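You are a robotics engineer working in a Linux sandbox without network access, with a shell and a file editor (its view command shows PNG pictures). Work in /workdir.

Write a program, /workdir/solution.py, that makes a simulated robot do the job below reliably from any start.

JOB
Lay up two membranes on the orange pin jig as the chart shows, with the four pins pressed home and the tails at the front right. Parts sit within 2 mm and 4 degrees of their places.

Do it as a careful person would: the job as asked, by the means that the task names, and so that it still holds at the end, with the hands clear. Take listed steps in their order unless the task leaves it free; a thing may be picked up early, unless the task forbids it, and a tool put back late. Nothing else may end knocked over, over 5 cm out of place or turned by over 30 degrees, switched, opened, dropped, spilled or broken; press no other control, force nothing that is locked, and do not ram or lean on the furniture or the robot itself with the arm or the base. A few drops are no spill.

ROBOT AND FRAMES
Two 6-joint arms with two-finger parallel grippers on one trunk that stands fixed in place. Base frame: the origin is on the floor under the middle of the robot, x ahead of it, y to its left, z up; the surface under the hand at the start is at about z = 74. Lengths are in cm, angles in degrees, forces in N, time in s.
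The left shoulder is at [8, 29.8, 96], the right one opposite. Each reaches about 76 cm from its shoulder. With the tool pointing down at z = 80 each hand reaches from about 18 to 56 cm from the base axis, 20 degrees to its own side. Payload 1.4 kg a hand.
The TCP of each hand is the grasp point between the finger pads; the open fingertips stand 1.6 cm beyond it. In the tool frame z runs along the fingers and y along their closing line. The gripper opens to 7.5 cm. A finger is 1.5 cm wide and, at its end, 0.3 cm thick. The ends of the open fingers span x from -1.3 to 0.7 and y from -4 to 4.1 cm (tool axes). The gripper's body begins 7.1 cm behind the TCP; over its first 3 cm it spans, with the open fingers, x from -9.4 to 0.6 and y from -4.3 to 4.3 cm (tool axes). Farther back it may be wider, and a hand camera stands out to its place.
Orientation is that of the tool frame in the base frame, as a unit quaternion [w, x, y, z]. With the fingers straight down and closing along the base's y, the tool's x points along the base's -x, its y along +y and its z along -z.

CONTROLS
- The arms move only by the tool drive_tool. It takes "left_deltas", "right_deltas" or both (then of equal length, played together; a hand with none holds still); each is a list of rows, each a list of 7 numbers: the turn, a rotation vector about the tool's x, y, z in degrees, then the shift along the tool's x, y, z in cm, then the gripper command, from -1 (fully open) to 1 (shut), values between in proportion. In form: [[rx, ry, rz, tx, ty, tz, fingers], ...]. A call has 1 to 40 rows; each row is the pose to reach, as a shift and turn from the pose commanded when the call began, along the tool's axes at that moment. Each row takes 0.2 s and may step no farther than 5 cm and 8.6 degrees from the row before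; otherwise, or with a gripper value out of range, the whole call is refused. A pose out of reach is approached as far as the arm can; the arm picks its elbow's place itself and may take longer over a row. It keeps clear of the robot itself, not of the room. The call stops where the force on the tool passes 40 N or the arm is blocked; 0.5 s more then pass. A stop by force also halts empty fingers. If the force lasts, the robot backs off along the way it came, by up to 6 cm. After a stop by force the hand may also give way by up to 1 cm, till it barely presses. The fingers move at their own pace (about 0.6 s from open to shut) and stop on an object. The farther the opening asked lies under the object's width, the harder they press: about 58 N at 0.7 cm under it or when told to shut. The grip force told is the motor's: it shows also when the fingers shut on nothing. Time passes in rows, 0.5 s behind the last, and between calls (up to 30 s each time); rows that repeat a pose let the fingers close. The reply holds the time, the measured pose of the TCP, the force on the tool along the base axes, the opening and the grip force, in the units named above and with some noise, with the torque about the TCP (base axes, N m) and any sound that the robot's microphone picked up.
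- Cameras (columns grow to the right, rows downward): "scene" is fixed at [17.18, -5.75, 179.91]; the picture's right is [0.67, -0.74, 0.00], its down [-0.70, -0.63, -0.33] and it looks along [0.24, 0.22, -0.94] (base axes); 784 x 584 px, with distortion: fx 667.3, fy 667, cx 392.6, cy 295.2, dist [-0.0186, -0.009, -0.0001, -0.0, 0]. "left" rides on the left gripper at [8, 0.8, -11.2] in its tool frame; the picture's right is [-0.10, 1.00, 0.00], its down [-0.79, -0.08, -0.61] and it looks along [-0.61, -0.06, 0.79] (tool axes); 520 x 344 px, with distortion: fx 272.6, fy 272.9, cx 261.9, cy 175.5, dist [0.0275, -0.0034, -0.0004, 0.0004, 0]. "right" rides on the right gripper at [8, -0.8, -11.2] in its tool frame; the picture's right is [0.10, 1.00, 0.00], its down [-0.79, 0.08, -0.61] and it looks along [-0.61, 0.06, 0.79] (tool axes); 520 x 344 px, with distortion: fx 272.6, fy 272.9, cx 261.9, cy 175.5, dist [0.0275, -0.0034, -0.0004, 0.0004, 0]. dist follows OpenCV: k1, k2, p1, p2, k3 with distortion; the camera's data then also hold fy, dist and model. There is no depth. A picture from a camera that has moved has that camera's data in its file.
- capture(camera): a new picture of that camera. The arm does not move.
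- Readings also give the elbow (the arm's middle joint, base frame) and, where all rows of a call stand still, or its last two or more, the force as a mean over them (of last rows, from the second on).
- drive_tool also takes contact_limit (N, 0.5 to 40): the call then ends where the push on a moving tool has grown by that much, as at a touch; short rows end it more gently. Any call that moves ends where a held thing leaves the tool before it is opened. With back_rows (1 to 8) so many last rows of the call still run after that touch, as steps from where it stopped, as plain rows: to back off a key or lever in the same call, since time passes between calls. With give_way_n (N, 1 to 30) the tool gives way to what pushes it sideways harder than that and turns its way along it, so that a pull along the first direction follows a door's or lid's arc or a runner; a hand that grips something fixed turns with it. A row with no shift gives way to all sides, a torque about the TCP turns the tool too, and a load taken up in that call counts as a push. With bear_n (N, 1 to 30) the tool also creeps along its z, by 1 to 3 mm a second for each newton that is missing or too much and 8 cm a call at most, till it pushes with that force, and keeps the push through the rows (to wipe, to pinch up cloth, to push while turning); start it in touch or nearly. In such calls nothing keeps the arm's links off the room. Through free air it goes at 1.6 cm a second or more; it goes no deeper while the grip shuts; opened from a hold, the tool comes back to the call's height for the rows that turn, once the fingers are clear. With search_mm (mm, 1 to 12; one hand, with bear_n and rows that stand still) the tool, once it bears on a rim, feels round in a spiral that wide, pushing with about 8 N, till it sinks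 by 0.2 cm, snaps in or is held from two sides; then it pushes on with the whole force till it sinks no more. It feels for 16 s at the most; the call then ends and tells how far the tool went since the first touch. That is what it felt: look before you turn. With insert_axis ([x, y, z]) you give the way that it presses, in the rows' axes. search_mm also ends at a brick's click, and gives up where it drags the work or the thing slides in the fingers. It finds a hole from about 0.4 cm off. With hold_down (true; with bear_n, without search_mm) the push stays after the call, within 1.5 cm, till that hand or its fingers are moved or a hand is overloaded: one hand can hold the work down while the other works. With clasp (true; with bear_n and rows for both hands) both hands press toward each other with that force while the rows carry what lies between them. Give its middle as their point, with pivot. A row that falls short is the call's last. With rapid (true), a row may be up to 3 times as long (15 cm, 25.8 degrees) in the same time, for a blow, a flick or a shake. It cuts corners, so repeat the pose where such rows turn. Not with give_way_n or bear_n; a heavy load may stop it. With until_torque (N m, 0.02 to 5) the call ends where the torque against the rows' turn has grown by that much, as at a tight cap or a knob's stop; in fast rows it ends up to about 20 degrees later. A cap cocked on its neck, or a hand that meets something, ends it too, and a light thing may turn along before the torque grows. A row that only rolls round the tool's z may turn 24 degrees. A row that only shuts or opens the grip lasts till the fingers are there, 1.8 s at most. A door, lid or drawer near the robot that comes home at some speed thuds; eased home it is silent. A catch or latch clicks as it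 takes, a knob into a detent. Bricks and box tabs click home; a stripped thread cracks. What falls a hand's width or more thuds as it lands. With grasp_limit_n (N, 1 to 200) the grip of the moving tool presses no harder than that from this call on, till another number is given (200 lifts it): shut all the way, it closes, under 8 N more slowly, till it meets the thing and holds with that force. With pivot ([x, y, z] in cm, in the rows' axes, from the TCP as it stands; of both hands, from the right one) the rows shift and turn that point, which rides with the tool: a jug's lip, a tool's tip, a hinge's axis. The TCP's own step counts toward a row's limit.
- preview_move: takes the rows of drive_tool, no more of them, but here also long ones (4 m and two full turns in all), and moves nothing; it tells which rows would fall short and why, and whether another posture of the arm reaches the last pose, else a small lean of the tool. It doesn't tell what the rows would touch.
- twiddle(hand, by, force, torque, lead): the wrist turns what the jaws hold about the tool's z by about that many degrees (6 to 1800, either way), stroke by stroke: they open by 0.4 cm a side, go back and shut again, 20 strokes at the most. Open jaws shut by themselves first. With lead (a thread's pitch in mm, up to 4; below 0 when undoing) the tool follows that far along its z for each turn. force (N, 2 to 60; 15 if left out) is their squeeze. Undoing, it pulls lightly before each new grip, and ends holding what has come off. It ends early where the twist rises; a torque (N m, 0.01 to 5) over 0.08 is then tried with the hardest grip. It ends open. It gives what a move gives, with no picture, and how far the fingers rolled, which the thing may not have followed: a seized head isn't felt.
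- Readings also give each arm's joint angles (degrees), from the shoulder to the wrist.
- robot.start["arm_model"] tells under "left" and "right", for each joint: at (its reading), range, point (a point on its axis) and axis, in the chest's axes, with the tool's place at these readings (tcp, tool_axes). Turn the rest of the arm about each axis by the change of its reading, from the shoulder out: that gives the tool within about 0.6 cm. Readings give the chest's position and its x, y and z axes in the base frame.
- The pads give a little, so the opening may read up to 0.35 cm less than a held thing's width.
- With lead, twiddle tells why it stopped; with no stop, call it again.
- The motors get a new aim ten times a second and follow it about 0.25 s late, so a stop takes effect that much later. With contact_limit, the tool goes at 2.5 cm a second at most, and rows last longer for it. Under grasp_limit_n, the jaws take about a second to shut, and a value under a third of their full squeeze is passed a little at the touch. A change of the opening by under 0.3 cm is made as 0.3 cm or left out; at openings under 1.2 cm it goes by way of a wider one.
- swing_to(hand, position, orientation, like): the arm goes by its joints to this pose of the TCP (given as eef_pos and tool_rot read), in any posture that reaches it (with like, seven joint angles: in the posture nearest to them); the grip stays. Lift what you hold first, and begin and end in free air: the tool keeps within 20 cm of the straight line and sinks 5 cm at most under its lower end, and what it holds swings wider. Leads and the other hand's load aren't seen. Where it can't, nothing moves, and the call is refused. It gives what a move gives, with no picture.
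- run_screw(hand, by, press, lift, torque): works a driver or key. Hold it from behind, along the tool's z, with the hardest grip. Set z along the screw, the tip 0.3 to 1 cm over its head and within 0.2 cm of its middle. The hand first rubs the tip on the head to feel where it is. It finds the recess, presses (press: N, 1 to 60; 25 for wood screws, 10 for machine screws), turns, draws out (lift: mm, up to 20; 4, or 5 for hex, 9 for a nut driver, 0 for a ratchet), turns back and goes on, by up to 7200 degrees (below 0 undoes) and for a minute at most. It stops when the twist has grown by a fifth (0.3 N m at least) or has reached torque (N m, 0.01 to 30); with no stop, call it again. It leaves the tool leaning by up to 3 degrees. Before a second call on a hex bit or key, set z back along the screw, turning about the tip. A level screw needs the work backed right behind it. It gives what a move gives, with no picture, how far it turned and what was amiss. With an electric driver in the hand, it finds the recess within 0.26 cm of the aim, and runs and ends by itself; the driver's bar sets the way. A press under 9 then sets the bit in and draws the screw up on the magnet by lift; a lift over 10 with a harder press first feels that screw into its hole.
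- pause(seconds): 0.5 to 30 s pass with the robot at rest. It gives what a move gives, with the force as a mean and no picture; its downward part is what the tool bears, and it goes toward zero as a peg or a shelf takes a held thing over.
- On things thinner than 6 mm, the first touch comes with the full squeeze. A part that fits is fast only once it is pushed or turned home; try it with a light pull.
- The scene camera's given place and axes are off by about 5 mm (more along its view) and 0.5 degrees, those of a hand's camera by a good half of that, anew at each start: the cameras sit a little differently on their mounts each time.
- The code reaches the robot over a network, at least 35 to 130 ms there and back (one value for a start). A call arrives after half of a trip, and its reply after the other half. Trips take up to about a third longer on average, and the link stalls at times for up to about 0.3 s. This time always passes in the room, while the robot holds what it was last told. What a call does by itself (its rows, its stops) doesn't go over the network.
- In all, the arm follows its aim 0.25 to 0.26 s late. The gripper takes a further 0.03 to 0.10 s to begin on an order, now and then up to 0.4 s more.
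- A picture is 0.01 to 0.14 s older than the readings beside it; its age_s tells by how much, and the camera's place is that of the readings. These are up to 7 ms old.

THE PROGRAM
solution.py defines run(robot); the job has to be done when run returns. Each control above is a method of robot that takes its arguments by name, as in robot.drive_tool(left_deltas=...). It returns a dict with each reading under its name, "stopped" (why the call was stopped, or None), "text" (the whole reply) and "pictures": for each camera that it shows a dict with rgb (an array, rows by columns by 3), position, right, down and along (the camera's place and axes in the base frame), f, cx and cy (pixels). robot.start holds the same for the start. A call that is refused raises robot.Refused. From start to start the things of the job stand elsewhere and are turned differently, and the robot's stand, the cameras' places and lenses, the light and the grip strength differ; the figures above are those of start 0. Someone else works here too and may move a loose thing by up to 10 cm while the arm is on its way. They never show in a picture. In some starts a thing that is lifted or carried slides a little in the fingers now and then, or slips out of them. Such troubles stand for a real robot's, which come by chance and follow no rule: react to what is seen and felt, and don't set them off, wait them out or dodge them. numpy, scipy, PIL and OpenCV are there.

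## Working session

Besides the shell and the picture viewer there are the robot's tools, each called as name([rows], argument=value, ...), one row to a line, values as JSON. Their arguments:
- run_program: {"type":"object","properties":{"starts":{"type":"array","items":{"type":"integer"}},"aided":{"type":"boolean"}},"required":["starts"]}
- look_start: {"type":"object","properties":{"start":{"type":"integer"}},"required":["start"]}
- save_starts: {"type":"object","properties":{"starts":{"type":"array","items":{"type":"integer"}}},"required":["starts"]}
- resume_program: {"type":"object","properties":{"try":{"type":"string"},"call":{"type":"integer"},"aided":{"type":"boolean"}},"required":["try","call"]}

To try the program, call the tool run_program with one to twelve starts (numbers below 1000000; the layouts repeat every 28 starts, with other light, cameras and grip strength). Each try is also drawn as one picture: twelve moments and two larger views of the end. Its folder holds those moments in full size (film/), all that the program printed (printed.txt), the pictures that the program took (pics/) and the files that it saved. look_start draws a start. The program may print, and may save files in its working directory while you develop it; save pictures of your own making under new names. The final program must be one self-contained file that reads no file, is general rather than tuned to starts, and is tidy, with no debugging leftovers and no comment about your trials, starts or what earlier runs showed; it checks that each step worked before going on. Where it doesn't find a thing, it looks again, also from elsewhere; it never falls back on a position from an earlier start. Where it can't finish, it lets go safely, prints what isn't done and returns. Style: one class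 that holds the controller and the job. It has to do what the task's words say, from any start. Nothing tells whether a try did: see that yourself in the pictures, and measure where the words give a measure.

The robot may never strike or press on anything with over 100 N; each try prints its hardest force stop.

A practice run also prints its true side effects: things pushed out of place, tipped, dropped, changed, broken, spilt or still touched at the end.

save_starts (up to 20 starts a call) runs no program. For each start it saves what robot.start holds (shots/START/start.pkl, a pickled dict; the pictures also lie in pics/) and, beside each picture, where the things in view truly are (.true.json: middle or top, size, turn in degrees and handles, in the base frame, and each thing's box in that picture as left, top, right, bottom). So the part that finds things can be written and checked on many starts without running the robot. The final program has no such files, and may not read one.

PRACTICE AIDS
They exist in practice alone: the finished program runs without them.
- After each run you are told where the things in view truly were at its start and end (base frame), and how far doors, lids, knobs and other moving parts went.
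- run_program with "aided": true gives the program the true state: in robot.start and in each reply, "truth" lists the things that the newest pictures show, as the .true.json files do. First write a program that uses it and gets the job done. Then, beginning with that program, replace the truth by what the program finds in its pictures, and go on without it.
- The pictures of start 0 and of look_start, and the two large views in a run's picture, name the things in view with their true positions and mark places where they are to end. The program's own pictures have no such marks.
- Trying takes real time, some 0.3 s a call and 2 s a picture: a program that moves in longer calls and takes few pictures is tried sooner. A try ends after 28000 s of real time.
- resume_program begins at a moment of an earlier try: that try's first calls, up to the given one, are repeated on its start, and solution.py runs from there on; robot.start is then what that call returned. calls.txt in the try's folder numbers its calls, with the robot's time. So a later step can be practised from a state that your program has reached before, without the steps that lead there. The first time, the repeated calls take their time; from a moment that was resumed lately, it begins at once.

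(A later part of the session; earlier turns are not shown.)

```bash
cd /workdir && cat p3_job.py
```

```text
# ---------------------------------------------------------------- the job

TRAVEL_Z, CARRY_Z = 81.9, 78.7          # the lowest point of an empty and of a loaded hand between places
BODY_X, BODY_Z = 16.7, 86.0             # the hands keep ahead of the trunk, or above it
FILM_SQUEEZE, PIN_SQUEEZE, FULL_SQUEEZE = 10, 25, 200
TOUCH, REST_PUSH, PIN_PUSH = 5, 18, 28
FILM_GAP, PIN_GAP, FALLEN_GAP = 7.0, 2.6, 2.0       # openings of the fingers round a film and a pin
FILM_PLAY, FILM_STOP = 1.4, 1.1         # jaws open so much wider than a film; if they miss it they stop so far in
LAG = 1.2                               # how far pushing fingertips trail the hand, whose wrist is soft
NUDGE = 4.3                             # how far the jig or a rest is pulled to bring it within reach
BUSHES = [shift(*half) @ shift(*hole) for half in HALVES[::-1] for hole in HOLES]
CLEAN_SPOTS = [shift(-1.2, y) for y in (1.3, -3, -6, 5)]            # on the jig, away from its marks and bushes
FOOT = shift(-1.5, 0, 0.4) @ turn(y=90)                             # of a fallen pin, with z toward its point
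TRIES = 12
LEANS = sorted((abs(roll) / 3 + 2 * abs(pitch), roll, pitch)        # of a film over its pins: cost, roll, pitch
               for roll in (0, 5, -5, 10, -10, 15, -15) for pitch in (0, 3, -3))
FILM_GRIPS = sorted((abs(x) / 3 + (depth < 0.8) + abs(pitch) / 10 + abs(roll) / 2, x, depth, heading, pitch, roll)
                    for x in (0, -2.5, 2.5, -5, 5) for depth in (0.55, 0.85) for heading in (0, 180)
                    for pitch in (0, 10, 20, 28, -10, -20) for roll in (0, 5, -5, 10, -10))
END_GRIPS = sorted((2 * (x > 9) + 2 * ((x > 0) != (heading > 0)) + abs(pitch) / 20 + abs(roll) / 10 + (abs(x) < 8),
                    x, 0.7, heading, pitch, roll) for x in (-8.3, -7.7, 7.7, 8.3, 11, 12) for heading in (0, 180)
                   for pitch in (0, 15, 28, -15) for roll in (0, 7, -7, 15, -15))
FILM_POINTS = np.array([(x, y, 0) for x in np.linspace(-9, 9, 13) for y in (-2.8, -1.9, 0, 1.9, 2.8)])


class MembraneJob:
    """Drives both arms by what their cameras see, sets the pins and lays up the films."""

    def __init__(self, robot):
        self.robot, self.state = robot, robot.start
        chest = np.array(robot.start["chest position"], float)
        self.hands = [SimpleNamespace(name=name, side=side, arm=arm_geometry(robot.start["arm_model"][name], chest),
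                                      error=np.eye(4), gauged=False, parked=False, width=OPEN, load=None, mounts=[],
                                      watched=None)
                      for name, side in (("left", 1), ("right", -1))]
        for hand in self.hands:
            hand.mount = inv(make_view(robot.start["pictures"][hand.name]).pose) @ self.reading(hand)
            hand.lens, hand.shoulder = self.see(hand, robot.start), shift(*hand.arm.base)
        self.parts = []
        self.front, self.wall = 30.0, 42.0      # between these x there is table, with nothing tall on it
        self.sockets = list(SOCKETS)    # those that may still hold a pin
        self.lost = None                # where a pin has left the hand
        self.sides = itertools.cycle(((-35, 35), (-60, 5), (-5, 60)))       # from which to look for it
        self.pins = []                  # the bushes whose pins are home
        self.laid = [0, 0]              # how many films lie on each half
        self.seat = None                # the block's pose in the jig's frame, while it stands there

    # ------------------------------------------------------------ moving

    def reading(self, hand):
        w, x, y, z = self.state[hand.name + "_tool_rot"]
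        return pose(Rotation.from_quat([x, y, z, w]).as_matrix(), self.state[hand.name + "_eef_pos"])

    def opening(self, hand):
        return self.state[hand.name + "_width"]

    def tool(self, hand):
        """Where the tool is: its reading, less the error that the camera has shown."""
        read = self.reading(hand)
        return pose(hand.error[:3, :3] @ read[:3, :3], read[:3, 3] + hand.error[:3, 3])

    @staticmethod
    def aim(hand, goal):
        """The reading at which the tool is at `goal`."""
        return pose(hand.error[:3, :3].T @ goal[:3, :3], goal[:3, 3] - hand.error[:3, 3])

    def slack(self, hand, goal, width):
        """Positive where the arm can take this pose, clear of the trunk; in degrees, roughly."""
        aim = self.aim(hand, goal)
        points = apply(aim, hand_points(width))
        gap = np.maximum(points[:, 0] - BODY_X, np.minimum(points[:, 2] - BODY_Z, points[:, 0] - 11)).min()
        return min(joints_for(hand.arm, aim)[1], 10 * gap)

    def overhang(self, points):
        """How far each point lies beyond the free space in front of the chart."""
        return points[:, 0] - self.wall - 0.35 * (points[:, 2] - TABLE_Z)

    def strain(self, hand, goals, width):
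        """The cost of working at these poses: none with room to spare, endless beyond the arm's limits."""
        slack = min(self.slack(hand, goal, width) for goal in goals)
        points = apply(goals[0], hand_points(width))
        clear = (self.overhang(points) < 0) | (points[:, 2] < TABLE_Z + 5)
        aside = self.known("jig") and abs(goals[0][1, 3] - self.known("jig")[0].frame[1, 3]) > 24
        return max(0, 13 - slack) ** 2 / 25 if slack > 1 and (aside or clear.all()) else np.inf

    def clearance(self, points, margin=0.0, but=None):
        """How high each point is above what lies under it.  Things count as wider by the margin."""
        solids = [(part.frame, box) for part in self.parts if part is not but for box in SOLIDS[part.kind]]
        solids += [(frame, SEATED_PIN) for frame in self.seated_pins()]
        frames, boxes = (np.array(column) for column in zip(*solids))
        x, y, z = ((points - frames[:, None, :3, 3]) @ frames[:, :3, :3]).T
        x0, x1, y0, y1, top = boxes.T
        over = (x > x0 - margin) & (x < x1 + margin) & (y > y0 - margin) & (y < y1 + margin)
        return np.minimum(np.where(over, z - top, np.inf).min(1), points[:, 2] - TABLE_Z)

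    def room(self, tool, width, margin, but=None):
        """How far each of the two fingers could sink from this pose."""
        return self.clearance(apply(tool, finger_points(width)), margin, but).reshape(-1, 2).min(0)

    def within_reach(self, hand, goal, spare=1):
        """The pose itself, or else the nearest one at its height that the arm can take."""
        out = goal[:2, 3] - hand.arm.base[:2]
        for step in sorted(np.arange(-30, 12, 0.75), key=abs):
            moved = shift(*(step * out / norm(out))) @ goal
            if self.slack(hand, moved, hand.width) > spare:
                return moved
        return goal

    def drive(self, hand, goal=None, width=None, step=3.5, wait=0, **options):
        """Move in a straight line; then `wait` rows stand still."""
        hand.width = hand.width if width is None else width
        hand.parked = False
        start = self.reading(hand)
        path = poses_between(hand.arm, start, start if goal is None else self.aim(hand, goal), step)
        rows = [[*rotation_vector(move).tolist(), *move[:3, 3].tolist(), 1 - 2 * hand.width / OPEN]
                for move in inv(start) @ path[:22]]
        self.state = self.robot.drive_tool(**{hand.name + "_deltas": rows + rows[-1:] * wait}, **options)
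        if hand.load and not self.holds(hand, hand.load.kind):
            self.note("slipped", hand.load.kind, self.opening(hand), self.tool(hand)[:3, 3])
            self.unload(hand)
        elif len(path) > len(rows) and not self.state["stopped"] and "out of reach" not in self.state["text"]:
            self.drive(hand, goal, step=step, wait=wait, **options)

    def press(self, hand, force, goal=None, **options):
        """Bear straight down with this force, standing still or on the way to `goal`."""
        downward = self.tool(hand)[:3, :3].T @ (0, 0, -1)
        self.drive(hand, goal, step=0.5, bear_n=force, insert_axis=downward.tolist(), **options)

    def shut_on_ground(self, hand, width, squeeze):
        """Shut the fingers with their tips sliding over what is under them."""
        self.press(hand, TOUCH, wait=6)
        self.press(hand, TOUCH, width=width, wait=6, grasp_limit_n=squeeze)

    def holds(self, hand, kind):
        """Whether a part of this kind is between the shut fingers."""
        return any(abs(self.opening(hand) - width) < 0.5 for width in GRIP_WIDTHS[kind])

    def unload(self, hand):
        """Note that the load has left the hand, and where."""
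        load, hand.load = hand.load, None
        last = self.tool(hand) @ load.frame
        if load.kind in LAYERS:
            self.add(load.kind, flattened(last, PLATE_Z), loose=True)
        elif load.kind == "block":
            self.add("block", flattened(last, (load.origin @ load.frame)[2, 3]))
        else:
            self.lost = shift(*last[:2, 3], PLATE_Z)

    def travel(self, hand, goal, width=None):
        """Go to a pose, above everything that lies on the table and in front of the chart."""
        for other in self.hands:
            if other is not hand and not other.parked and goal[1, 3] * hand.side < 40:
                self.park(other)
        start, load, hand.watched = self.tool(hand), hand.load, None
        outline, floor = hand_points(OPEN), TRAVEL_Z
        if load:
            underside = load.frame @ shift(z=(TABLE_Z - PLATE_Z) * (load.kind == "block"))
            outline = np.vstack([hand_points(hand.width), apply(underside, footprint(load.kind))])
            floor, width = CARRY_Z, None

        def lift(poses, back):
            points = np.vstack([apply(tool, outline) for tool in poses])
            return shift(-back * max(0.0, self.overhang(points).max() + 1), 0, max(0.0, floor - points[:, 2].min()))

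        way = [lift([end], False) @ end for end in (start, goal)]
        if distance(start, goal) > 12 or norm(rotation_vector(inv(start) @ goal)) > 25:
            ends = [self.within_reach(hand, lift([end], True) @ end) for end in way]
            ends = lift(poses_between(hand.arm, *ends, 4), True) @ ends
            tightest = min(poses_between(hand.arm, *ends, 4), key=lambda tool: self.slack(hand, tool, hand.width))
            detour = [self.within_reach(hand, tightest, 4)] * bool(self.slack(hand, tightest, hand.width) < 0)
            way[1:1] = [ends[0], *detour, ends[1]]
        for count, point in enumerate(way + [goal]):
            point = self.within_reach(hand, point)
            move = inv(self.tool(hand)) @ point
            if hand.load is load and (norm(move[:3, 3]) > 0.8 or norm(rotation_vector(move)) > 3):
                self.drive(hand, point, width if count else None)
        if width is not None and abs(self.opening(hand) - width) > 0.3:
            self.drive(hand, width=width, wait=1)

    def rise(self, hand, height):
        self.drive(hand, shift(z=height) @ self.tool(hand), step=1.0)

    def let_go(self, hand, width):
        if hand.load:
            self.unload(hand)
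        self.drive(hand, width=width, wait=2)
        self.rise(hand, 3)

    def put_down(self, hand):
        """Set the load down at its resting place; a pin's is given in the jig's frame, and found by touch."""
        def over(height):
            return shift(z=height) @ (self.part("jig").frame if is_pin else np.eye(4)) @ hand.load.origin

        is_pin = hand.load and hand.load.kind == "pin"
        if hand.load:
            self.rise(hand, 1)
        if hand.load:
            self.travel(hand, over(5))
        for height in (2, 0.7 if is_pin else 0.1):
            if hand.load:
                self.gauge(hand, self.see(hand))
                self.drive(hand, over(height), step=0.6, wait=1)
        if hand.load and is_pin:
            self.press(hand, TOUCH, wait=8)
            self.note("set down", (self.tool(hand) @ hand.load.frame)[:3, 3] if hand.load else 0, (self.tool(hand) @ hand.load.frame)[:3, 2] if hand.load else 0, self.state[hand.name + "_force"], self.state[hand.name + "_wrist_torque"])
        if hand.load:
            lean = tilt_of(self.tool(hand) @ hand.load.frame)
            self.let_go(hand, min(OPEN, self.opening(hand) + 1.5))
            if is_pin and lean < 20:
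                self.add("pin", self.lost, loose=True)
                self.lost = None

    def park(self, hand):
        if not hand.parked:
            self.travel(hand, shift(25, 45 * hand.side, 98) @ DOWN)
            hand.parked = True

    # ------------------------------------------------------------ looking

    def see(self, hand, reply=None):
        """A picture of a hand's camera.  The first few with open fingers show how it sits on its mount."""
        view = make_view((reply or self.robot.capture(camera=hand.name))["pictures"][hand.name])
        view.tool = hand.mount
        if len(hand.mounts) < 5 and not hand.load and self.opening(hand) > FILM_GAP - 0.2:
            mount = find_fingers(view, self.opening(hand))
            if mount is not None:
                hand.mounts.append(mount[:3, 3])
                view.tool = hand.mount = pose(mount[:3, :3], np.median(hand.mounts, axis=0))
        view.pose = self.tool(hand) @ inv(view.tool)
        hide_fingers(view, view.tool, self.opening(hand))
        if hand.load and hand.load.kind in LAYERS:
            self.measure_load(hand.load, view)
        return view

    def measure_load(self, load, view):
        """See whether the held film has slid in the fingers, and hide it in the picture."""
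        fits = []
        for tip, sink in ((0, 0), (0, -0.5), (5, 0), (-5, 0), (10, 0), (-10, 0), (17, 0), (-17, 0)):
            tipped = shift(z=1.1) @ turn(y=tip) @ shift(z=-1.1)
            fit = track(view, view.tool @ tipped @ load.frame @ shift(z=sink), MODELS[load.kind],
                        (2, 4, 1, 0.4, 0.15, 0.4), signed=False)
            if fit and fit.fit > 0.5:
                fit.score -= abs(tip) + 6 * abs(sink)
                fits.append(fit)
        fit = best_fit(fits)
        self.note("load", load.kind, *(("fit %.2f" % fit.fit, np.array(fit.share), (inv(view.tool @ load.frame) @ fit.frame)[:3, 3], rotation_vector(inv(view.tool @ load.frame) @ fit.frame)) if fit else ("not seen",)))
        if fit:
            load.frame = inv(view.tool) @ fit.frame
        hide(view, view.tool @ load.frame, MODELS[load.kind][:, :3])

    def add(self, kind, frame, loose=False):
        self.parts.append(SimpleNamespace(kind=kind, frame=frame, loose=loose, rest=None, moved=0, lag=0.7, misses=0, votes=1))
        return self.parts[-1]

    def forget(self, part):
        self.parts = [other for other in self.parts if other is not part]

    def known(self, *kinds):
        return [part for part in self.parts if part.kind in kinds]

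    def rest_near(self, film):
        return next((rest for rest in self.known("rest") if distance(rest.frame, film.frame) < 21), None)

    def films_on(self, rest):
        return [film for film in self.known(*LAYERS) if film.rest is rest and not film.loose]
< truncated lines 268-929 >
....drive(hand, over(spot, height), step=1.5, wait=1)
                foot = look()
            self.note("over bush", spot, foot)
            for _ in range(2):
                if foot is not None and foot[2] > -0.15 and not touches():
                    self.drive(hand, over(spot, -0.35), step=0.3, wait=1)
                    foot = look()
                    self.note("pecked", foot, self.state[hand.name + "_force"])
            if foot is None:
                return False
            if foot[2] < -0.15 or attempt % 4 == 3:
                self.press(hand, PIN_PUSH, wait=9, search_mm=4 if foot[2] < -0.15 else 7)
                snapped = "snap" in self.state["text"]
                foot = look()
                self.note("pressed", snapped, foot)
                if foot is None or snapped or foot[2] < 0.15 - PIN_DEPTH:
                    return snapped or foot is not None
            chances *= 1 - 0.9 * np.exp(-((spots - foot[:2]) ** 2).sum(1) / 0.13 ** 2)
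            self.rise(hand, 1.2 - foot[2])
            foot = look()
        return False

    def bring_pin(self, index):
        """Take a standing pin to a bush; True if it is home there."""
        plan = self.plan_pin(BUSHES[index])
        if plan is None:
            if not self.nudge_jig(self.nearer_hand(self.part("jig").frame @ BUSHES[index]).shoulder):
                raise RuntimeError("a pin is out of reach")
            return False
        hand = plan.hand
        self.note("pin plan", index, plan.part.kind, hand.name, plan.pitch, plan.socket, round(plan.cost, 1))
        self.take_pin(plan)
        if hand.load and self.press_pin(hand, BUSHES[index], plan.pitch):
            self.pins.append(index)
            self.let_go(hand, PIN_GAP)
            self.lost = None
        elif hand.load:
            self.put_down(hand)
            self.look_at(hand, self.part("jig"))
        return index in self.pins

    def set_pin(self, index):
        """Get a pin home in this bush, wherever it has to be fetched from."""
        for _ in range(3 * TRIES):
            for pin in self.known(*PINS):
                pin.misses += 1
                if pin.misses > 2:
                    self.forget(pin)
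                    self.lost = pin.frame
            if self.lost is not None or not (self.sockets or self.known(*PINS)):
                self.look_for_pin()
            elif self.known("fallen"):
                self.move_fallen(self.part("fallen"))
            elif self.bring_pin(index):
                return
        raise RuntimeError("a pin could not be set")

    # ------------------------------------------------------------ films

    def half(self, index):
        return self.part("jig").frame @ shift(*HALVES[index])

    def waiting(self, kind):
        """The halves on which a film of this kind comes next."""
        return [index for index, count in enumerate(self.laid) if count == LAYERS.index(kind)]

    def plan_lean(self, hand, place, grip):
        """The cost of the best lean of a film, held by `grip`, over a place, and that lean as a pose."""
        best = (np.inf, np.eye(4))
        for cost, roll, pitch in LEANS:
            lean = shift(y=HOLES[0][1]) @ turn(roll, pitch) @ shift(y=-HOLES[0][1])
            cost += 8 * max(0.0, dip(lean @ grip) - 1.3)
            if cost < best[0] and abs((lean @ grip)[2, 1]) < 0.27:
                cost += self.strain(hand, [place @ shift(z=height) @ lean @ grip for height in (1, 3)], FILM_GAP)
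                best = min(best, (cost, lean), key=lambda entry: entry[0])
        return best

    def plan_grip(self, hand, film, frame, grips, onward):
        """The easiest of these grips on a film at this pose; `onward` gives the cost of what follows a grip."""
        best = SimpleNamespace(cost=np.inf, film=film)
        for cost, x, depth, heading, pitch, roll in grips:
            if cost >= best.cost:
                break
            y, width = (TAIL_Y, TAIL_WIDTH) if x > 9 else (0, FILM_WIDTH)
            tool, gap = frame @ shift(y=y) @ grip_pose(x, 0, heading, pitch, roll), width + FILM_PLAY
            cost += self.strain(hand, [shift(z=height) @ tool for height in (-depth, 1.5)], gap)
            if cost >= best.cost or x > EXTENTS[film.kind][1]:
                continue
            rooms = np.minimum(self.room(tool, width, 0.1, film), self.room(tool, gap, 0.1, film) + 0.25)
            grounded, sink = rooms.min() < depth + 0.1, min(depth, *rooms)
            grip = shift(y=y) @ grip_pose(x, -sink, heading, pitch, roll)
            bites = -apply(grip, [(0, side * width / 2, 1.6) for side in (-1, 1)])[:, 2]
            if bites.min() < (-0.2 if grounded else 0.25):
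                continue
            hovering = np.minimum(0.3 - bites, rooms - sink - 0.15).max()   # neither under the edge nor on the ground
            cost += grounded + (bites.min() < 0.25) + 20 * np.clip(hovering, 0, 0.3)
            cost += 3 * (self.room(tool, gap, 0.8, film).min() < sink - 0.6)
            cost += onward(grip) if cost < best.cost else 0
            if cost < best.cost:
                best = SimpleNamespace(cost=cost, film=film, hand=hand, grip=grip, grounded=grounded, y=y, width=width)
                best.text = (x, round(float(sink), 2), heading, pitch, roll, bool(grounded))  # dev
        return best

    def plan_film(self, hand, film, index, frame):
        """The easiest grip with which a hand can take a film from this pose to a half of the jig."""
        far = max(distance(place, hand.shoulder) for place in (frame, self.half(index))) > 70
        plan = self.plan_grip(hand, film, frame, [] if far or self.cover(film, frame) else FILM_GRIPS,
                              lambda grip: self.plan_lean(hand, self.half(index), grip)[0])
        plan.index = index
        return plan

    def cover(self, film, frame):
        """The other film, if any, that hangs over a film at this pose."""
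        for other in self.known(*LAYERS):
            points = apply(inv(other.frame) @ frame, FILM_POINTS).T
            if other is not film and (covers("white", points, -0.2) & (points[2] < -0.7)).sum() > 3:
                return other
        return None

    def plan_layer(self, kind):
        """The plan for the film of this kind that is to be laid next."""
        def plan(film, index):
            frame = self.settled(film, film.frame, 0.4 * film.loose)
            return min((self.plan_film(hand, film, index, frame) for hand in self.hands), key=lambda plan: plan.cost)

        def effort(plan):
            hand = self.hands[int(plan.film.frame[1, 3] < self.half(0)[1, 3])]
            return plan.cost if np.isfinite(plan.cost) else 100 + distance(hand.shoulder, self.half(plan.index))

        choices = [[plan(film, index) for film, index in zip(self.known(kind), order)]
                   for order in itertools.permutations(self.waiting(kind))]
        plans = min(choices, key=lambda plans: sum(map(effort, plans)))
        return min(plans, key=lambda plan: (not plan.film.loose, plan.cost))

    def take_film(self, plan):
        """Grip a film by its long edges.  Where it lies on something, the fingertips slide over that."""
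        hand, film = plan.hand, plan.film
        film.misses += 1
        if not self.approach(hand, film, shift(z=0.35 * plan.grounded) @ plan.grip, plan.width + FILM_PLAY):
            return
        if plan.grounded:
            self.shut_on_ground(hand, plan.width - FILM_STOP, FILM_SQUEEZE)
        else:
            self.drive(hand, width=plan.width - FILM_STOP, wait=3, grasp_limit_n=FILM_SQUEEZE)
        if not self.holds(hand, film.kind):
            self.note("empty grip", self.opening(hand))
            self.let_go(hand, plan.width + FILM_PLAY)
            film.loose = True
            self.look_at(hand, film)
            return
        self.forget(film)
        frame = inv(self.tool(hand)) @ film.frame
        frame = shift(y=-(frame @ shift(inv(frame)[0, 3], plan.y))[1, 3]) @ frame
        hand.load = SimpleNamespace(kind=film.kind, frame=frame, origin=self.tool(hand))
        self.see(hand)

    def thread_film(self, hand, index):
        """Line the held film up over a half and lower its holes onto the pins."""
        jig, film = self.part("jig"), hand.load

        def over(height):
            lean = self.plan_lean(hand, self.half(index), inv(film.frame))[1]
            return self.half(index) @ shift(z=height) @ lean @ inv(film.frame)

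        def look():
            if hand.load and self.measure(hand, jig):
                self.note("holes", (apply(inv(self.half(index)) @ self.tool(hand) @ film.frame, np.c_[HOLES, (0, 0)]) - np.c_[HOLES, (0, 0)]).ravel())
                return holes_off(inv(self.half(index)) @ self.tool(hand) @ film.frame)
            return None

        self.travel(hand, over(CARRY_Z - PLATE_Z + 1))
        for attempt in range(TRIES):
            off = look()
            if off is None or off.aside > 4:
                return False
            if off.aside > 0.15 + 0.02 * attempt or off.lower > 3.1:
                self.drive(hand, over(2.7), step=1.5, wait=1)
                continue
            low = max(0.6, dip(shift(z=-PLATE_Z) @ over(0)) + 0.2)
            for _ in range(2):
                self.drive(hand, over(low), step=0.5, wait=1)
                off = look()
                if off is None:
                    return False
                if off.aside > 0.35 or off.upper < low + 0.3:
                    break
            if off.aside < 0.35 and off.upper < max(1.85, low + 0.3):
                return True
            self.rise(hand, 2.3)
        return False

    def is_laid(self, view, film, index):
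        """Whether the picture shows this film flat on the pins of a half, rather than perched on them."""
        kind, place = film.kind, self.part("jig").frame @ laid_pose(film.kind, index)
        fit = track(view, inv(view.pose) @ place, MODELS[kind], (3, 3, 2, 0.5, 0.5, 0.5), signed=False)
        if not (fit and kind_fits(view, fit.frame, kind) and tail_tint(view, fit.frame, kind) > TINTED):
            self.note("laid", kind, "fit %.2f" % (fit.fit if fit else 0), fit and "%.2f" % tail_tint(view, fit.frame, kind), "[]")
            return False
        off, other = holes_off(inv(place) @ view.pose @ fit.frame), None
        if kind == "clear":         # the fit may be that of the spacer under it
            self.hide_others(view, film)
            other = find(view, kind, place @ shift(z=1), (4, 4), np.arange(-20, 21, 4.0), MODELS[kind], 20, signed=False)
            film.frame = view.pose @ other.frame if other else film.frame
        laid = fit.fit > (0.5 if kind == "clear" else 0.72) and off.aside < 0.45 and off.upper < 0.8 and not other
        self.note("laid", kind, "fit %.2f" % fit.fit, np.array(list(vars(off).values())), "%.2f" % tail_tint(view, fit.frame, kind), other and round(other.score), "[]" * (not laid))
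        return laid

    def check_film(self, hand, film):
        """Look at a film that has left the hand.  It joins a stack if it lies flat on the pins."""
        for index in self.waiting(film.kind):
            for heading in (90, 60, 120) if distance(film.frame, self.half(index)) < 4 else ():
                jig, spot = self.part("jig"), self.half(index) @ shift(1.9, -2.5)
                view = self.view_of(hand, spot, wrap(heading - bearing(hand.arm, spot)), 12)
                view = view if self.measure(hand, jig, view) else self.look_at(hand, jig)
                if view and self.is_laid(view, film, index):
                    self.laid[index] += 1
                    self.forget(film)
                    return True
        self.look_at(hand, film)
        return False

    def lay_film(self, kind):
        """Bring one film of this kind onto a half that waits for it."""
        for _ in range(3 * TRIES):
            for hand, index in itertools.product(self.hands, self.waiting(kind)):       # a lost one may be on the jig
                if self.lacking(kind) > 0 and self.check_film(hand, self.add(kind, self.half(index), loose=True)):
                    return
            if self.lacking(kind) > 0:
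                self.look_around(kind)
            plan = self.plan_layer(kind)
            if self.ease(plan):
                continue
            if not np.isfinite(plan.cost):
                break
            self.note("film plan", kind, plan.hand.name, plan.index, plan.text, plan.film.loose, round(plan.cost, 1))
            hand = plan.hand
            self.take_film(plan)
            if hand.load:
                self.rise(hand, 2)
            for _ in range(3):
                if hand.load and self.thread_film(hand, plan.index):
                    self.let_go(hand, 6.6)
                elif hand.load:
                    self.look_at(hand, self.part("jig"))
            self.put_down(hand)
            if any(film.loose and self.check_film(hand, film) for film in self.known(kind)):
                return
        raise RuntimeError(f"a {kind} film could not be laid")

    # ------------------------------------------------------------ the whole job

    def prepare(self):
        """Find everything, and let each hand learn its error from the jig."""
        self.look_around("jig", "block", *LAYERS)
        for green in self.known("green"):
            films = [min(self.known(kind), key=lambda film: distance(film.frame, green.frame)) for kind in LAYERS]
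            middle = np.median([(inv(green.frame) @ film.frame)[1, 3] for film in films])
            rest = self.add("rest", green.frame @ shift(y=RIB_PITCH * round(middle / RIB_PITCH)))
            for film in films:
                place = inv(rest.frame) @ film.frame
                film.rib = level(0, RIB_PITCH * round(place[1, 3] / RIB_PITCH), 0, 180 * (place[0, 0] < 0))
                film.rest, film.loose = rest, distance(place, film.rib) > 3
            self.follow(green)
        for hand in self.hands[::-1]:
            for _ in range(3):
                if self.look_at(hand, self.part("jig")):
                    break
        self.wall = max(self.wall, apply(self.part("jig").frame, footprint("jig"))[:, 0].max() + 2)
        self.front = min(apply(part.frame, footprint(part.kind))[:, 0].min() for part in self.known("block", "rest"))

    def jig_is_turned(self):
        return abs(wrap(yaw_of(self.part("jig").frame) - JIG_YAW)) > 30

    def run(self):
        try:
            self.prepare()
            for index in range(len(BUSHES)):
                self.set_pin(index)
            if self.jig_is_turned():
                self.turn_jig()
            for kind in LAYERS:
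                while self.waiting(kind):
                    self.lay_film(kind)
        except (RuntimeError, self.robot.Refused) as trouble:
            print("Not finished:", trouble)
        for hand in self.hands:
            self.put_down(hand)
            self.park(hand)


def run(robot):
    MembraneJob(robot).run()
```

```bash
cd /workdir && sed -n 268,620p p3_job.py
```

```text
    def lacking(self, kind):
        """How many parts of this kind the job still needs and has not found."""
        if kind in LAYERS:
            held = sum(hand.load.kind == kind for hand in self.hands if hand.load)
            return sum(count <= LAYERS.index(kind) for count in self.laid) - len(self.known(kind)) - held
        return 1 - len(self.known(kind)) - (kind == "block" and self.seat is not None)

    def survey(self, view, middle, radius, spread=0):
        """Note the parts in a picture that have not been found yet."""
        for part in self.known("jig", "block", *LAYERS):
            hide(view, inv(view.pose) @ part.frame, footprint(part.kind, 1))
        for kind in ("jig", "white", "green", "clear", "block"):
            height = REST_Z if kind in LAYERS else PLATE_Z
            while self.lacking(kind) > 0:
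                fit = find(view, kind, level(*middle, height, 0), radius, np.arange(-180, 180, 4.0),
                           self.model_of(kind, np.array([0, 0, 100])), spread)
                self.note("survey", kind, fit and (round(fit.fit, 2), round(fit.shown, 2), (view.pose @ fit.frame)[:3, 3], yaw_of(view.pose @ fit.frame)))
                if not fit or (min(fit.fit, fit.shown) < 0.8 if kind == "block" else fit.fit < 0.62 or fit.shown < 0.5):
                    break
                self.add(kind, flattened(view.pose @ fit.frame, height), kind in LAYERS and bool(self.known("rest")))
                hide(view, fit.frame, footprint(kind))

    def look_around(self, *kinds):
        """Look with the scene camera, then with the hands, till the parts of these kinds are found."""
        for hand in self.hands:
            self.park(hand)
        self.survey(make_view(self.robot.capture(camera="scene")["pictures"]["scene"]), (46, 10), (30, 60))
        for x, y, side in [(x, y, side) for y in (8, 38) for side in (1, -1) for x in (26, 38)]:
            if all(self.lacking(kind) <= 0 for kind in kinds):
                return
            hand = self.hands[side < 0]
            self.travel(hand, shift(x, side * y, 98) @ DOWN, OPEN)
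            self.survey(self.see(hand), (x + 10, side * y), (22, 28), 4)
        lost = [kind for kind in kinds if self.lacking(kind) > 0]
        if lost:
            raise RuntimeError("could not find: " + ", ".join(lost))

    def part(self, kind):
        if not self.known(kind):
            self.look_around(kind)
        return self.known(kind)[0]

    def model_of(self, kind, eye):
        """The edges of a part as seen from `eye`; on the jig, laid films take the place of what they cover."""
        model = MODELS[kind]
        for height in (0, 0.6, 1.2) if kind == "jig" and self.seat is not None else ():
            sight = model[:, :3] + (eye - model[:, :3]) * height / eye[2]
            model = model[~covers("block", apply(inv(self.seat), sight).T, 0.5)]
        for index, (x, y) in enumerate(HALVES if kind == "jig" else ()):
            if self.laid[index]:
                covered = (abs(model[:, 1] - y) < 3.0) & (model[:, 0] - x > -9.1) & (model[:, 5] != OUTLINE)
                model = np.vstack([model[~covered], laid_edges(LAYERS[min(self.laid[index], 2) - 1], index)])
        return model

    def hide_others(self, view, film):
        """Hide what a loose film could be taken for: the chart, its twin, and the edges that show through it."""
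        camera, jig = inv(view.pose), self.part("jig").frame
        twins = [other.frame for other in self.known(film.kind) if other is not film]
        for index, count in enumerate(self.laid):
            if count > LAYERS.index(film.kind):
                twins.append(jig @ laid_pose(film.kind, index))
            elif film.kind == "clear":
                hide_edges(view, camera @ jig @ laid_pose("white", index), "white")
                hide_edges(view, camera @ jig, "jig")
        for frame in twins:
            hide(view, camera @ frame, footprint(film.kind))
        chart = list(itertools.product((1, 10, 25), (-22, -7, 7, 22), (0,)))
        hide(view, camera @ shift(self.wall, jig[1, 3], TABLE_Z), chart)

    def measure(self, hand, part, view=None, gauging=False):
        """Find a part with a hand's camera.

        The tilt and height of the jig or block, and when `gauging` of a film on its rest, show the arm's error."""
        view = view or self.see(hand)
        if part.kind in PINS:
            return self.measure_pin(hand, part, view)
        yaws = np.arange(-44, 45, 4.0)
        if part.kind in LAYERS or (part.kind == "jig" and not self.pins):
            yaws = np.r_[yaws, yaws + 180]
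        fit, model = None, self.model_of(part.kind, (inv(part.frame) @ view.pose)[:3, 3])
        steady, faint = hand.watched is part, part.loose and part.kind == "clear"
        guesses = [(part.frame, 0), (part.frame, 5)]
        if part.loose:
            self.gauge(hand, view, self.films_on(self.rest_near(part)))
            self.hide_others(view, part)
            guesses += [(part.frame, 10)] + [(flattened(part.frame, PLATE_Z + 1) @ turn(x=lean), 9) for lean in (23, -23)]
        for near, spread in guesses:
            if not fit or fit.fit < (0.85 if near is part.frame else 0.7):
                fit = best_fit([fit, find(view, part.kind, near, (12, 12), yaws, model, spread, steady, not faint)])
        if not fit or fit.fit < 0.55 or fit.hit.sum() < 30:
            self.note("measure failed", hand.name, part.kind, fit and (fit.fit, fit.hit.sum()))
            return False
        seen, tcp = view.pose @ fit.frame, self.tool(hand)[:3, 3]
        found = flattened(seen, REST_Z if part.kind in LAYERS else part.frame[2, 3])
        if part.kind in LAYERS and not gauging:
            correction = np.eye(4)
        elif tilt_of(seen) > 4 + 25 * (fit.fit - 0.6):
            self.note("measure failed by tilt", hand.name, part.kind, fit.fit, tilt_of(seen))
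            return False
        elif not hand.gauged and distance(found, part.frame) < 5 and abs(yaw_of(inv(found) @ part.frame)) < 9:
            correction = part.frame @ inv(seen)
        else:
            correction = shift(*tcp) @ pose((found @ inv(seen))[:3, :3]) @ shift(*-tcp)
            correction[2, 3] += (found - correction @ seen)[2, 3]
        self.note("measure", hand.name, part.kind, "fit %.2f n %d" % (fit.fit, fit.hit.sum()), np.array(fit.share), "tilt %.1f" % tilt_of(seen), "d", apply(correction, tcp) - tcp, "moved", (inv(part.frame) @ correction @ seen)[:3, 3], "%.1f" % yaw_of(inv(part.frame) @ correction @ seen), "at", (correction @ seen)[:3, 3], "%.0f" % yaw_of(correction @ seen))
        hand.error = pose(correction[:3, :3] @ hand.error[:3, :3], hand.error[:3, 3] + apply(correction, tcp) - tcp)
        hand.gauged, hand.watched, part.frame = True, part, correction @ seen
        view.pose = self.tool(hand) @ inv(view.tool)
        if part.rest:
            tilt, off = tilt_of(part.frame), distance(part.frame, part.rest.frame @ part.rib)
            fallen = fit.shown > 0.7 and (tilt > 12 or abs(part.frame[2, 3] - REST_Z) > 1.2 + 0.35 * tilt)
            part.loose = fallen or (part.loose and off > 1.8)
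            if not part.loose:
                self.follow(part)
        if part.kind == "jig":
            self.wall = max(self.wall, part.frame[0, 3] + EXTENTS["jig"][2] + 2)
        return True

    def follow(self, film):
        """A film on its rest shows where the rest and the other films on it are."""
        rest = film.rest
        if (inv(rest.frame @ film.rib) @ film.frame)[0, 0] < 0:
            film.rib = film.rib @ turn(z=180)
        rest.frame = flattened(film.frame) @ inv(film.rib)
        for other in self.films_on(rest):
            other.frame = other.frame if other is film else rest.frame @ other.rib

    def shows(self, hand, tool, part):
        """Whether a hand's camera has enough of a part in its picture when the tool is at this pose."""
        points = apply(hand.mount @ inv(tool) @ part.frame, MODELS[part.kind][:, :3])
        return in_sight(hand.lens, project(hand.lens, points)).sum() > 80

    def gauge(self, hand, view, films=()):
        """Learn the arm's error here from one of these films, the jig or the block, if the picture shows one."""
        for part in [*films, *self.known("jig", "block")]:
            if self.shows(hand, self.tool(hand), part) and self.measure(hand, part, view, True):
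                return

    def view_of(self, hand, frame, aside, height):
        """A picture of a place from this height, with the camera turned aside by so much."""
        above = flattened(frame) @ turn(z=bearing(hand.arm, frame)) @ shift(-2)
        self.travel(hand, self.within_reach(hand, above @ grip_pose(0, height, aside, 10), 14), OPEN)
        return self.see(hand)

    def look_at(self, hand, part):
        """Measure a part from a good height and give the picture; forget the part if it is not there."""
        for aside, height in ((0, 12), (35, 15), (-35, 15)):
            view = self.view_of(hand, part.frame, aside, height)
            if self.measure(hand, part, view):
                return view
        self.forget(part)
        if part.kind == "jig":
            hand.error, hand.gauged = np.eye(4), False
        return None

    def nearer_hand(self, frame):
        return min(self.hands, key=lambda hand: distance(frame, hand.shoulder))

    def approach(self, hand, part, grip, width):
        """Lower the empty hand to `grip` (a pose in the part's frame), or onto what the part lies on.

        Gives up where the part is not where the grip was planned for."""
        planned, gap, above = part.frame, np.inf, shift(z=7) @ part.frame @ grip
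        if part.kind == "jig" and not self.shows(hand, above, part):
            inward = (part.frame - above)[:2, 3]
            self.travel(hand, shift(*(9 * inward / norm(inward)), 2) @ above, width)
            self.measure(hand, part)
        self.travel(hand, shift(z=7) @ part.frame @ grip, width)
        for count, height in enumerate((2.2, 0, 0, 0, 0)):
            blind = part.kind == "jig" and not self.shows(hand, self.tool(hand), part)
            if not (blind or self.measure(hand, part)):
                self.look_at(hand, part)
                return False
            moved, goal = inv(planned) @ part.frame, part.frame @ grip
            turned = norm(rotation_vector(moved)) > (25 if part.kind in PINS else 9 if part.loose else 12)
            if turned or norm(moved[:2, 3]) > (2.5 if part.loose else 4.5) or self.slack(hand, goal, width) < -1:
                return False
            miss, last_gap = inv(goal) @ self.tool(hand), gap
            gap, aside = (self.tool(hand) - goal)[2, 3], distance(self.tool(hand), goal)
            blocked = count > 2 and gap > max(0.25, last_gap - 0.15)
            if (abs(gap) < 0.2 and aside < 0.2 and norm(rotation_vector(miss)) < 1.5) or blocked or count == 4:
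                break
            self.drive(hand, shift(z=height) @ goal, step=1.5, wait=1, **({"contact_limit": 18} if part.loose else {}))
        self.note("approached", count, "%.2f %.2f" % (gap, aside), rotation_vector(miss), blocked, self.state[hand.name + "_force"])
        return aside < 0.5 and gap < 0.7

    # ------------------------------------------------------------ sliding things over the table

    def overlap(self, part, frame):
        """The area that a part at this pose, with a margin, shares with the other things that stand on the table."""
        corners = np.float32(apply(frame, footprint(part.kind, 0.7))[:, :2])
        return sum(cv2.intersectConvexConvex(corners, np.float32(apply(other.frame, footprint(other.kind))[:, :2]))[0]
                   for other in self.known("jig", "block", "rest") if other is not part)

    def has_room(self, part, goal):
        """Whether a part can slide to a pose without running into anything or off the table."""
        before, after = (apply(frame, footprint(part.kind))[:, 0].max() for frame in (part.frame, goal))
        return goal[0, 3] > self.front + 4 and after < max(self.wall - 0.5, before) and all(
            self.overlap(part, part.frame + share * (goal - part.frame)) < self.overlap(part, part.frame) + 0.1
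            for share in (0.25, 0.5, 0.75, 1))

    def plan_stroke(self, part, spots, way):
        """The hand and the pose at one of these spots of a part from which it best moves along `way`; or None."""
        choices = []
        for spot, heading, pitch in itertools.product(spots, range(0, 360, 45), (0, 15, 30)):
            grip = spot @ grip_pose(0, 0, heading, pitch)
            rooms = [self.room(part.frame @ grip, 0, margin).min() for margin in (0.3, 0.7)]
            for hand in self.hands if rooms[0] > -0.35 else ():
                cost = max(self.strain(hand, [shift(*move, height) @ part.frame @ grip for height in (0, 3)], 0)
                           for move in ((0, 0), way))
                if np.isfinite(cost):
                    blind = sum(not self.shows(hand, shift(z=height) @ part.frame @ grip, part) for height in (0, 7))
                    aside = abs(wrap(heading - bearing(hand.arm, part.frame @ spot)))
                    cost += blind + pitch / 15 + aside / 60 + hand.parked + (rooms[1] < -0.35)
                    cost += 3 * digging(part.frame @ grip, way)
                    choices.append((cost, hand, grip))
        cost, hand, grip = min(choices, key=lambda choice: choice[0], default=(np.inf, None, None))
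        self.note("stroke", part.kind, hand and hand.name, hand and grip[:3, 3], way, "%.1f" % cost) if cost <= 7 else 0
        return (hand, grip) if cost <= 7 else None

    def stroke(self, part, spots, way, force=None):
        """Lower the shut fingertips to one of these spots of a part and move them along `way`.

        With a `force` they bear down meanwhile.  False if no hand can get there and reach so far."""
        plan = self.plan_stroke(part, spots, way)
        if plan is None:
            return False
        hand, grip = plan
        if self.approach(hand, part, grip, 0):
            start = part.frame  # dev
            if force:
                self.press(hand, force, wait=5)
                self.press(hand, force, shift(*way) @ self.tool(hand))
            else:
                lift = 2 * digging(self.tool(hand), way)
                self.drive(hand, shift(*way, lift) @ part.frame @ grip, step=0.6, contact_limit=22)
            self.note("  force", self.state[hand.name + "_force"])
            hand.watched = None
            self.drive(hand, shift(*(-0.5 * way / norm(way)), 4) @ self.tool(hand), step=1.0)
            if not (self.shows(hand, self.tool(hand), part) and self.measure(hand, part)):
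                self.look_at(hand, part)
            self.note("pull", (part.frame - start)[:3, 3], "%.1f" % yaw_of(inv(start) @ part.frame))
        return True

    def push_jig(self, goal):
        """Push the jig by its edges to a pose, each time with the stroke that brings it nearest."""
        def cost(frame):
            gap = distance(frame, goal)
            return max(0, abs(yaw_of(inv(frame) @ goal)) - 3) + gap + 0.2 * gap ** 2

        # Each edge spot has its x toward the jig.
        spots = [turn(z=angle) @ shift(-depth, share * (width - 2.3)) for share in (-1, 0, 1)
                 for angle, depth, width in ((0, 13, 8.8), (90, 8.8, 13), (180, 13, 8.8), (270, 8.8, 13))]
        failures = [0] * len(spots)
        for _ in range(3 * TRIES):
            jig, strokes = self.part("jig"), []
            before = cost(jig.frame)
            self.note("haul", (goal - jig.frame)[:2, 3], "%.0f" % yaw_of(inv(jig.frame) @ goal))
            for index, spot in enumerate(spots):
                start = jig.frame @ spot @ shift(-1.9)
                for angle, length in itertools.product((-25, 0, 25), (1, 2, 3, 5, 7, 10)):
                    way = length * (start @ turn(z=angle))[:2, 0]
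                    frame = pushed_jig(jig.frame, spot, way)
                    if (cost(frame) < before - 1.5 * 3 ** failures[index] and start[0, 3] < self.wall
                            and self.has_room(jig, frame)):
                        strokes.append((cost(frame), index, way * (1 + LAG / length) + 1.2 * start[:2, 0]))
            used = next((index for _, index, way in sorted(strokes, key=lambda stroke: stroke[0])
                         if self.stroke(jig, [spots[index] @ shift(-1.9, 0, -0.7)], way)), None)
            if used is None:
                return
            failures[used] += cost(jig.frame) > before - 1

    def move_block(self, goal):
        """Lift the block and set it down at `goal`, either way round."""
        grips = [(abs(x) / 3 + abs(pitch) / 15, grip_pose(x, -0.7, heading, pitch))
                 for x in (0, 3.5, -3.5) for heading in (0, 180) for pitch in (0, 15, 28, -15)]
        for _ in range(5):
            block = self.part("block")
            if distance(block.frame, goal) < 1.5:
                return
            cost, hand, grip, end = min(
                ((extra + hand.parked + self.strain(hand, [block.frame @ grip, end @ grip], OPEN)
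                  + abs(yaw_of(inv(block.frame) @ end)) / 90, hand, grip, end)
                 for hand, (extra, grip), end in itertools.product(self.hands, grips, (goal, goal @ turn(z=180)))),
                key=lambda choice: choice[0])
            self.note("block plan", hand.name, grip[:3, 3], cost)
            if np.isfinite(cost) and self.approach(hand, block, grip, OPEN):
                self.forget(block)
                hand.load = SimpleNamespace(kind="block", frame=inv(grip), origin=end @ grip)
                self.drive(hand, width=0, wait=3, grasp_limit_n=FULL_SQUEEZE)
                self.put_down(hand)
                self.look_at(hand, self.part("block"))
        raise RuntimeError("the pin block could not be moved")

    def turn_jig(self):
        """Turn the jig round till its tails' end lies to the right.  The block, which is in the way, rides on it."""
        (x, y), home = self.part("jig").frame[:2, 3], self.part("block").frame
        self.move_block(self.part("jig").frame @ level(HALVES[0][0], 0, PLATE_Z - TABLE_Z, 90))
        self.seat = inv(self.part("jig").frame) @ self.part("block").frame
        self.forget(self.part("block"))
        midway = np.clip(np.mean([rest.frame[1, 3] for rest in self.known("rest")]), y - 3, y + 3)
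        room = level(min(self.wall - JIG_RADIUS - 1.5, self.front + JIG_RADIUS - 3), midway, PLATE_Z, JIG_YAW)
        for ahead, aside in ((0, 0), (-3, 0), (0, 3), (0, -3), (0, 0)):
            if abs(yaw_of(inv(self.part("jig").frame) @ room)) > 10:
                self.push_jig(shift(ahead, aside) @ room)
        clear = apply(home, footprint("block"))[:, 0].max() + EXTENTS["jig"][2] + 3
        self.push_jig(level(np.clip(clear, x - 3, x), y, PLATE_Z, JIG_YAW))
        block = self.add("block", self.part("jig").frame @ self.seat)
        self.seat = None
        places = [shift(-back, aside) @ home for back in (0, 1, 2) for aside in (0, -1.5, 1.5, -3, 3)]
        self.move_block(min(places, key=lambda place: self.overlap(block, place) + distance(place, home)))
        if self.jig_is_turned():
            raise RuntimeError("the jig could not be turned round")

    def way_nearer(self, part, shoulder, length):
        """The pose at this distance to which a part can slide that is nearest to a shoulder; None if none gains much."""
        goals = [shift(*(length * turn(z=angle)[:2, 0])) @ part.frame for angle in range(0, 360, 15)]
        return min((goal for goal in goals if length > 1.5 and self.has_room(part, goal)
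                    and distance(goal, shoulder) < distance(part.frame, shoulder) - length / 3),
                   key=lambda goal: distance(goal, shoulder), default=None)

    def ease(self, plan):
        """Slide a film that is hard to bring, its rest or the jig to a better place; False if nothing helps."""
        film, rest = plan.film, self.rest_near(plan.film)
        if film.loose and film.moved < 5:
            hard = plan.cost > 9 or film.misses > 1
            if self.lift_out(film, rest) if rest and self.is_sunk(film, rest) else hard and self.slide_film(plan):
                return True
        shoulder = self.nearer_hand(film.frame).shoulder
        goal = self.way_nearer(rest, shoulder, NUDGE - rest.moved) if rest and self.films_on(rest) else None
        if plan.cost > 5 and distance(film.frame, shoulder) > 50 and goal is not None:
            self.note("ease", "rest", (goal - rest.frame)[:2, 3], plan.cost)
            guide = min(self.films_on(rest), key=lambda mate: distance(mate.frame, rest.frame))
            spots = [shift(inv(guide.frame)[0] @ rest.frame[:, 3], side * y, -1.3)
                     for side in (-1, 1) for y in (3.9, 4.5, 5.1)]
            start, way = rest.frame, (goal - rest.frame)[:2, 3]
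            way *= 1 + rest.lag / norm(way)         # the fingertips trail the hand, whose wrist is soft
            if self.stroke(guide, spots, way, REST_PUSH):
                gain = distance(start, rest.frame)
                rest.moved += max(0.5, gain)
                rest.lag = np.clip(norm(way) - gain - 0.4, 0.7, 2.3) if gain > 0.3 else rest.lag
                return True
        return plan.cost > 10 and self.nudge_jig(shoulder)

    def nudge_jig(self, shoulder):
        """Bring the jig a little nearer to a shoulder; False if that can't be done, or has been."""
        jig = self.part("jig")
        goal = self.way_nearer(jig, shoulder, NUDGE - jig.moved)
        if goal is not None:
            self.note("ease", "jig", (goal - jig.frame)[:2, 3])
            jig.moved = NUDGE
            self.push_jig(goal)
```

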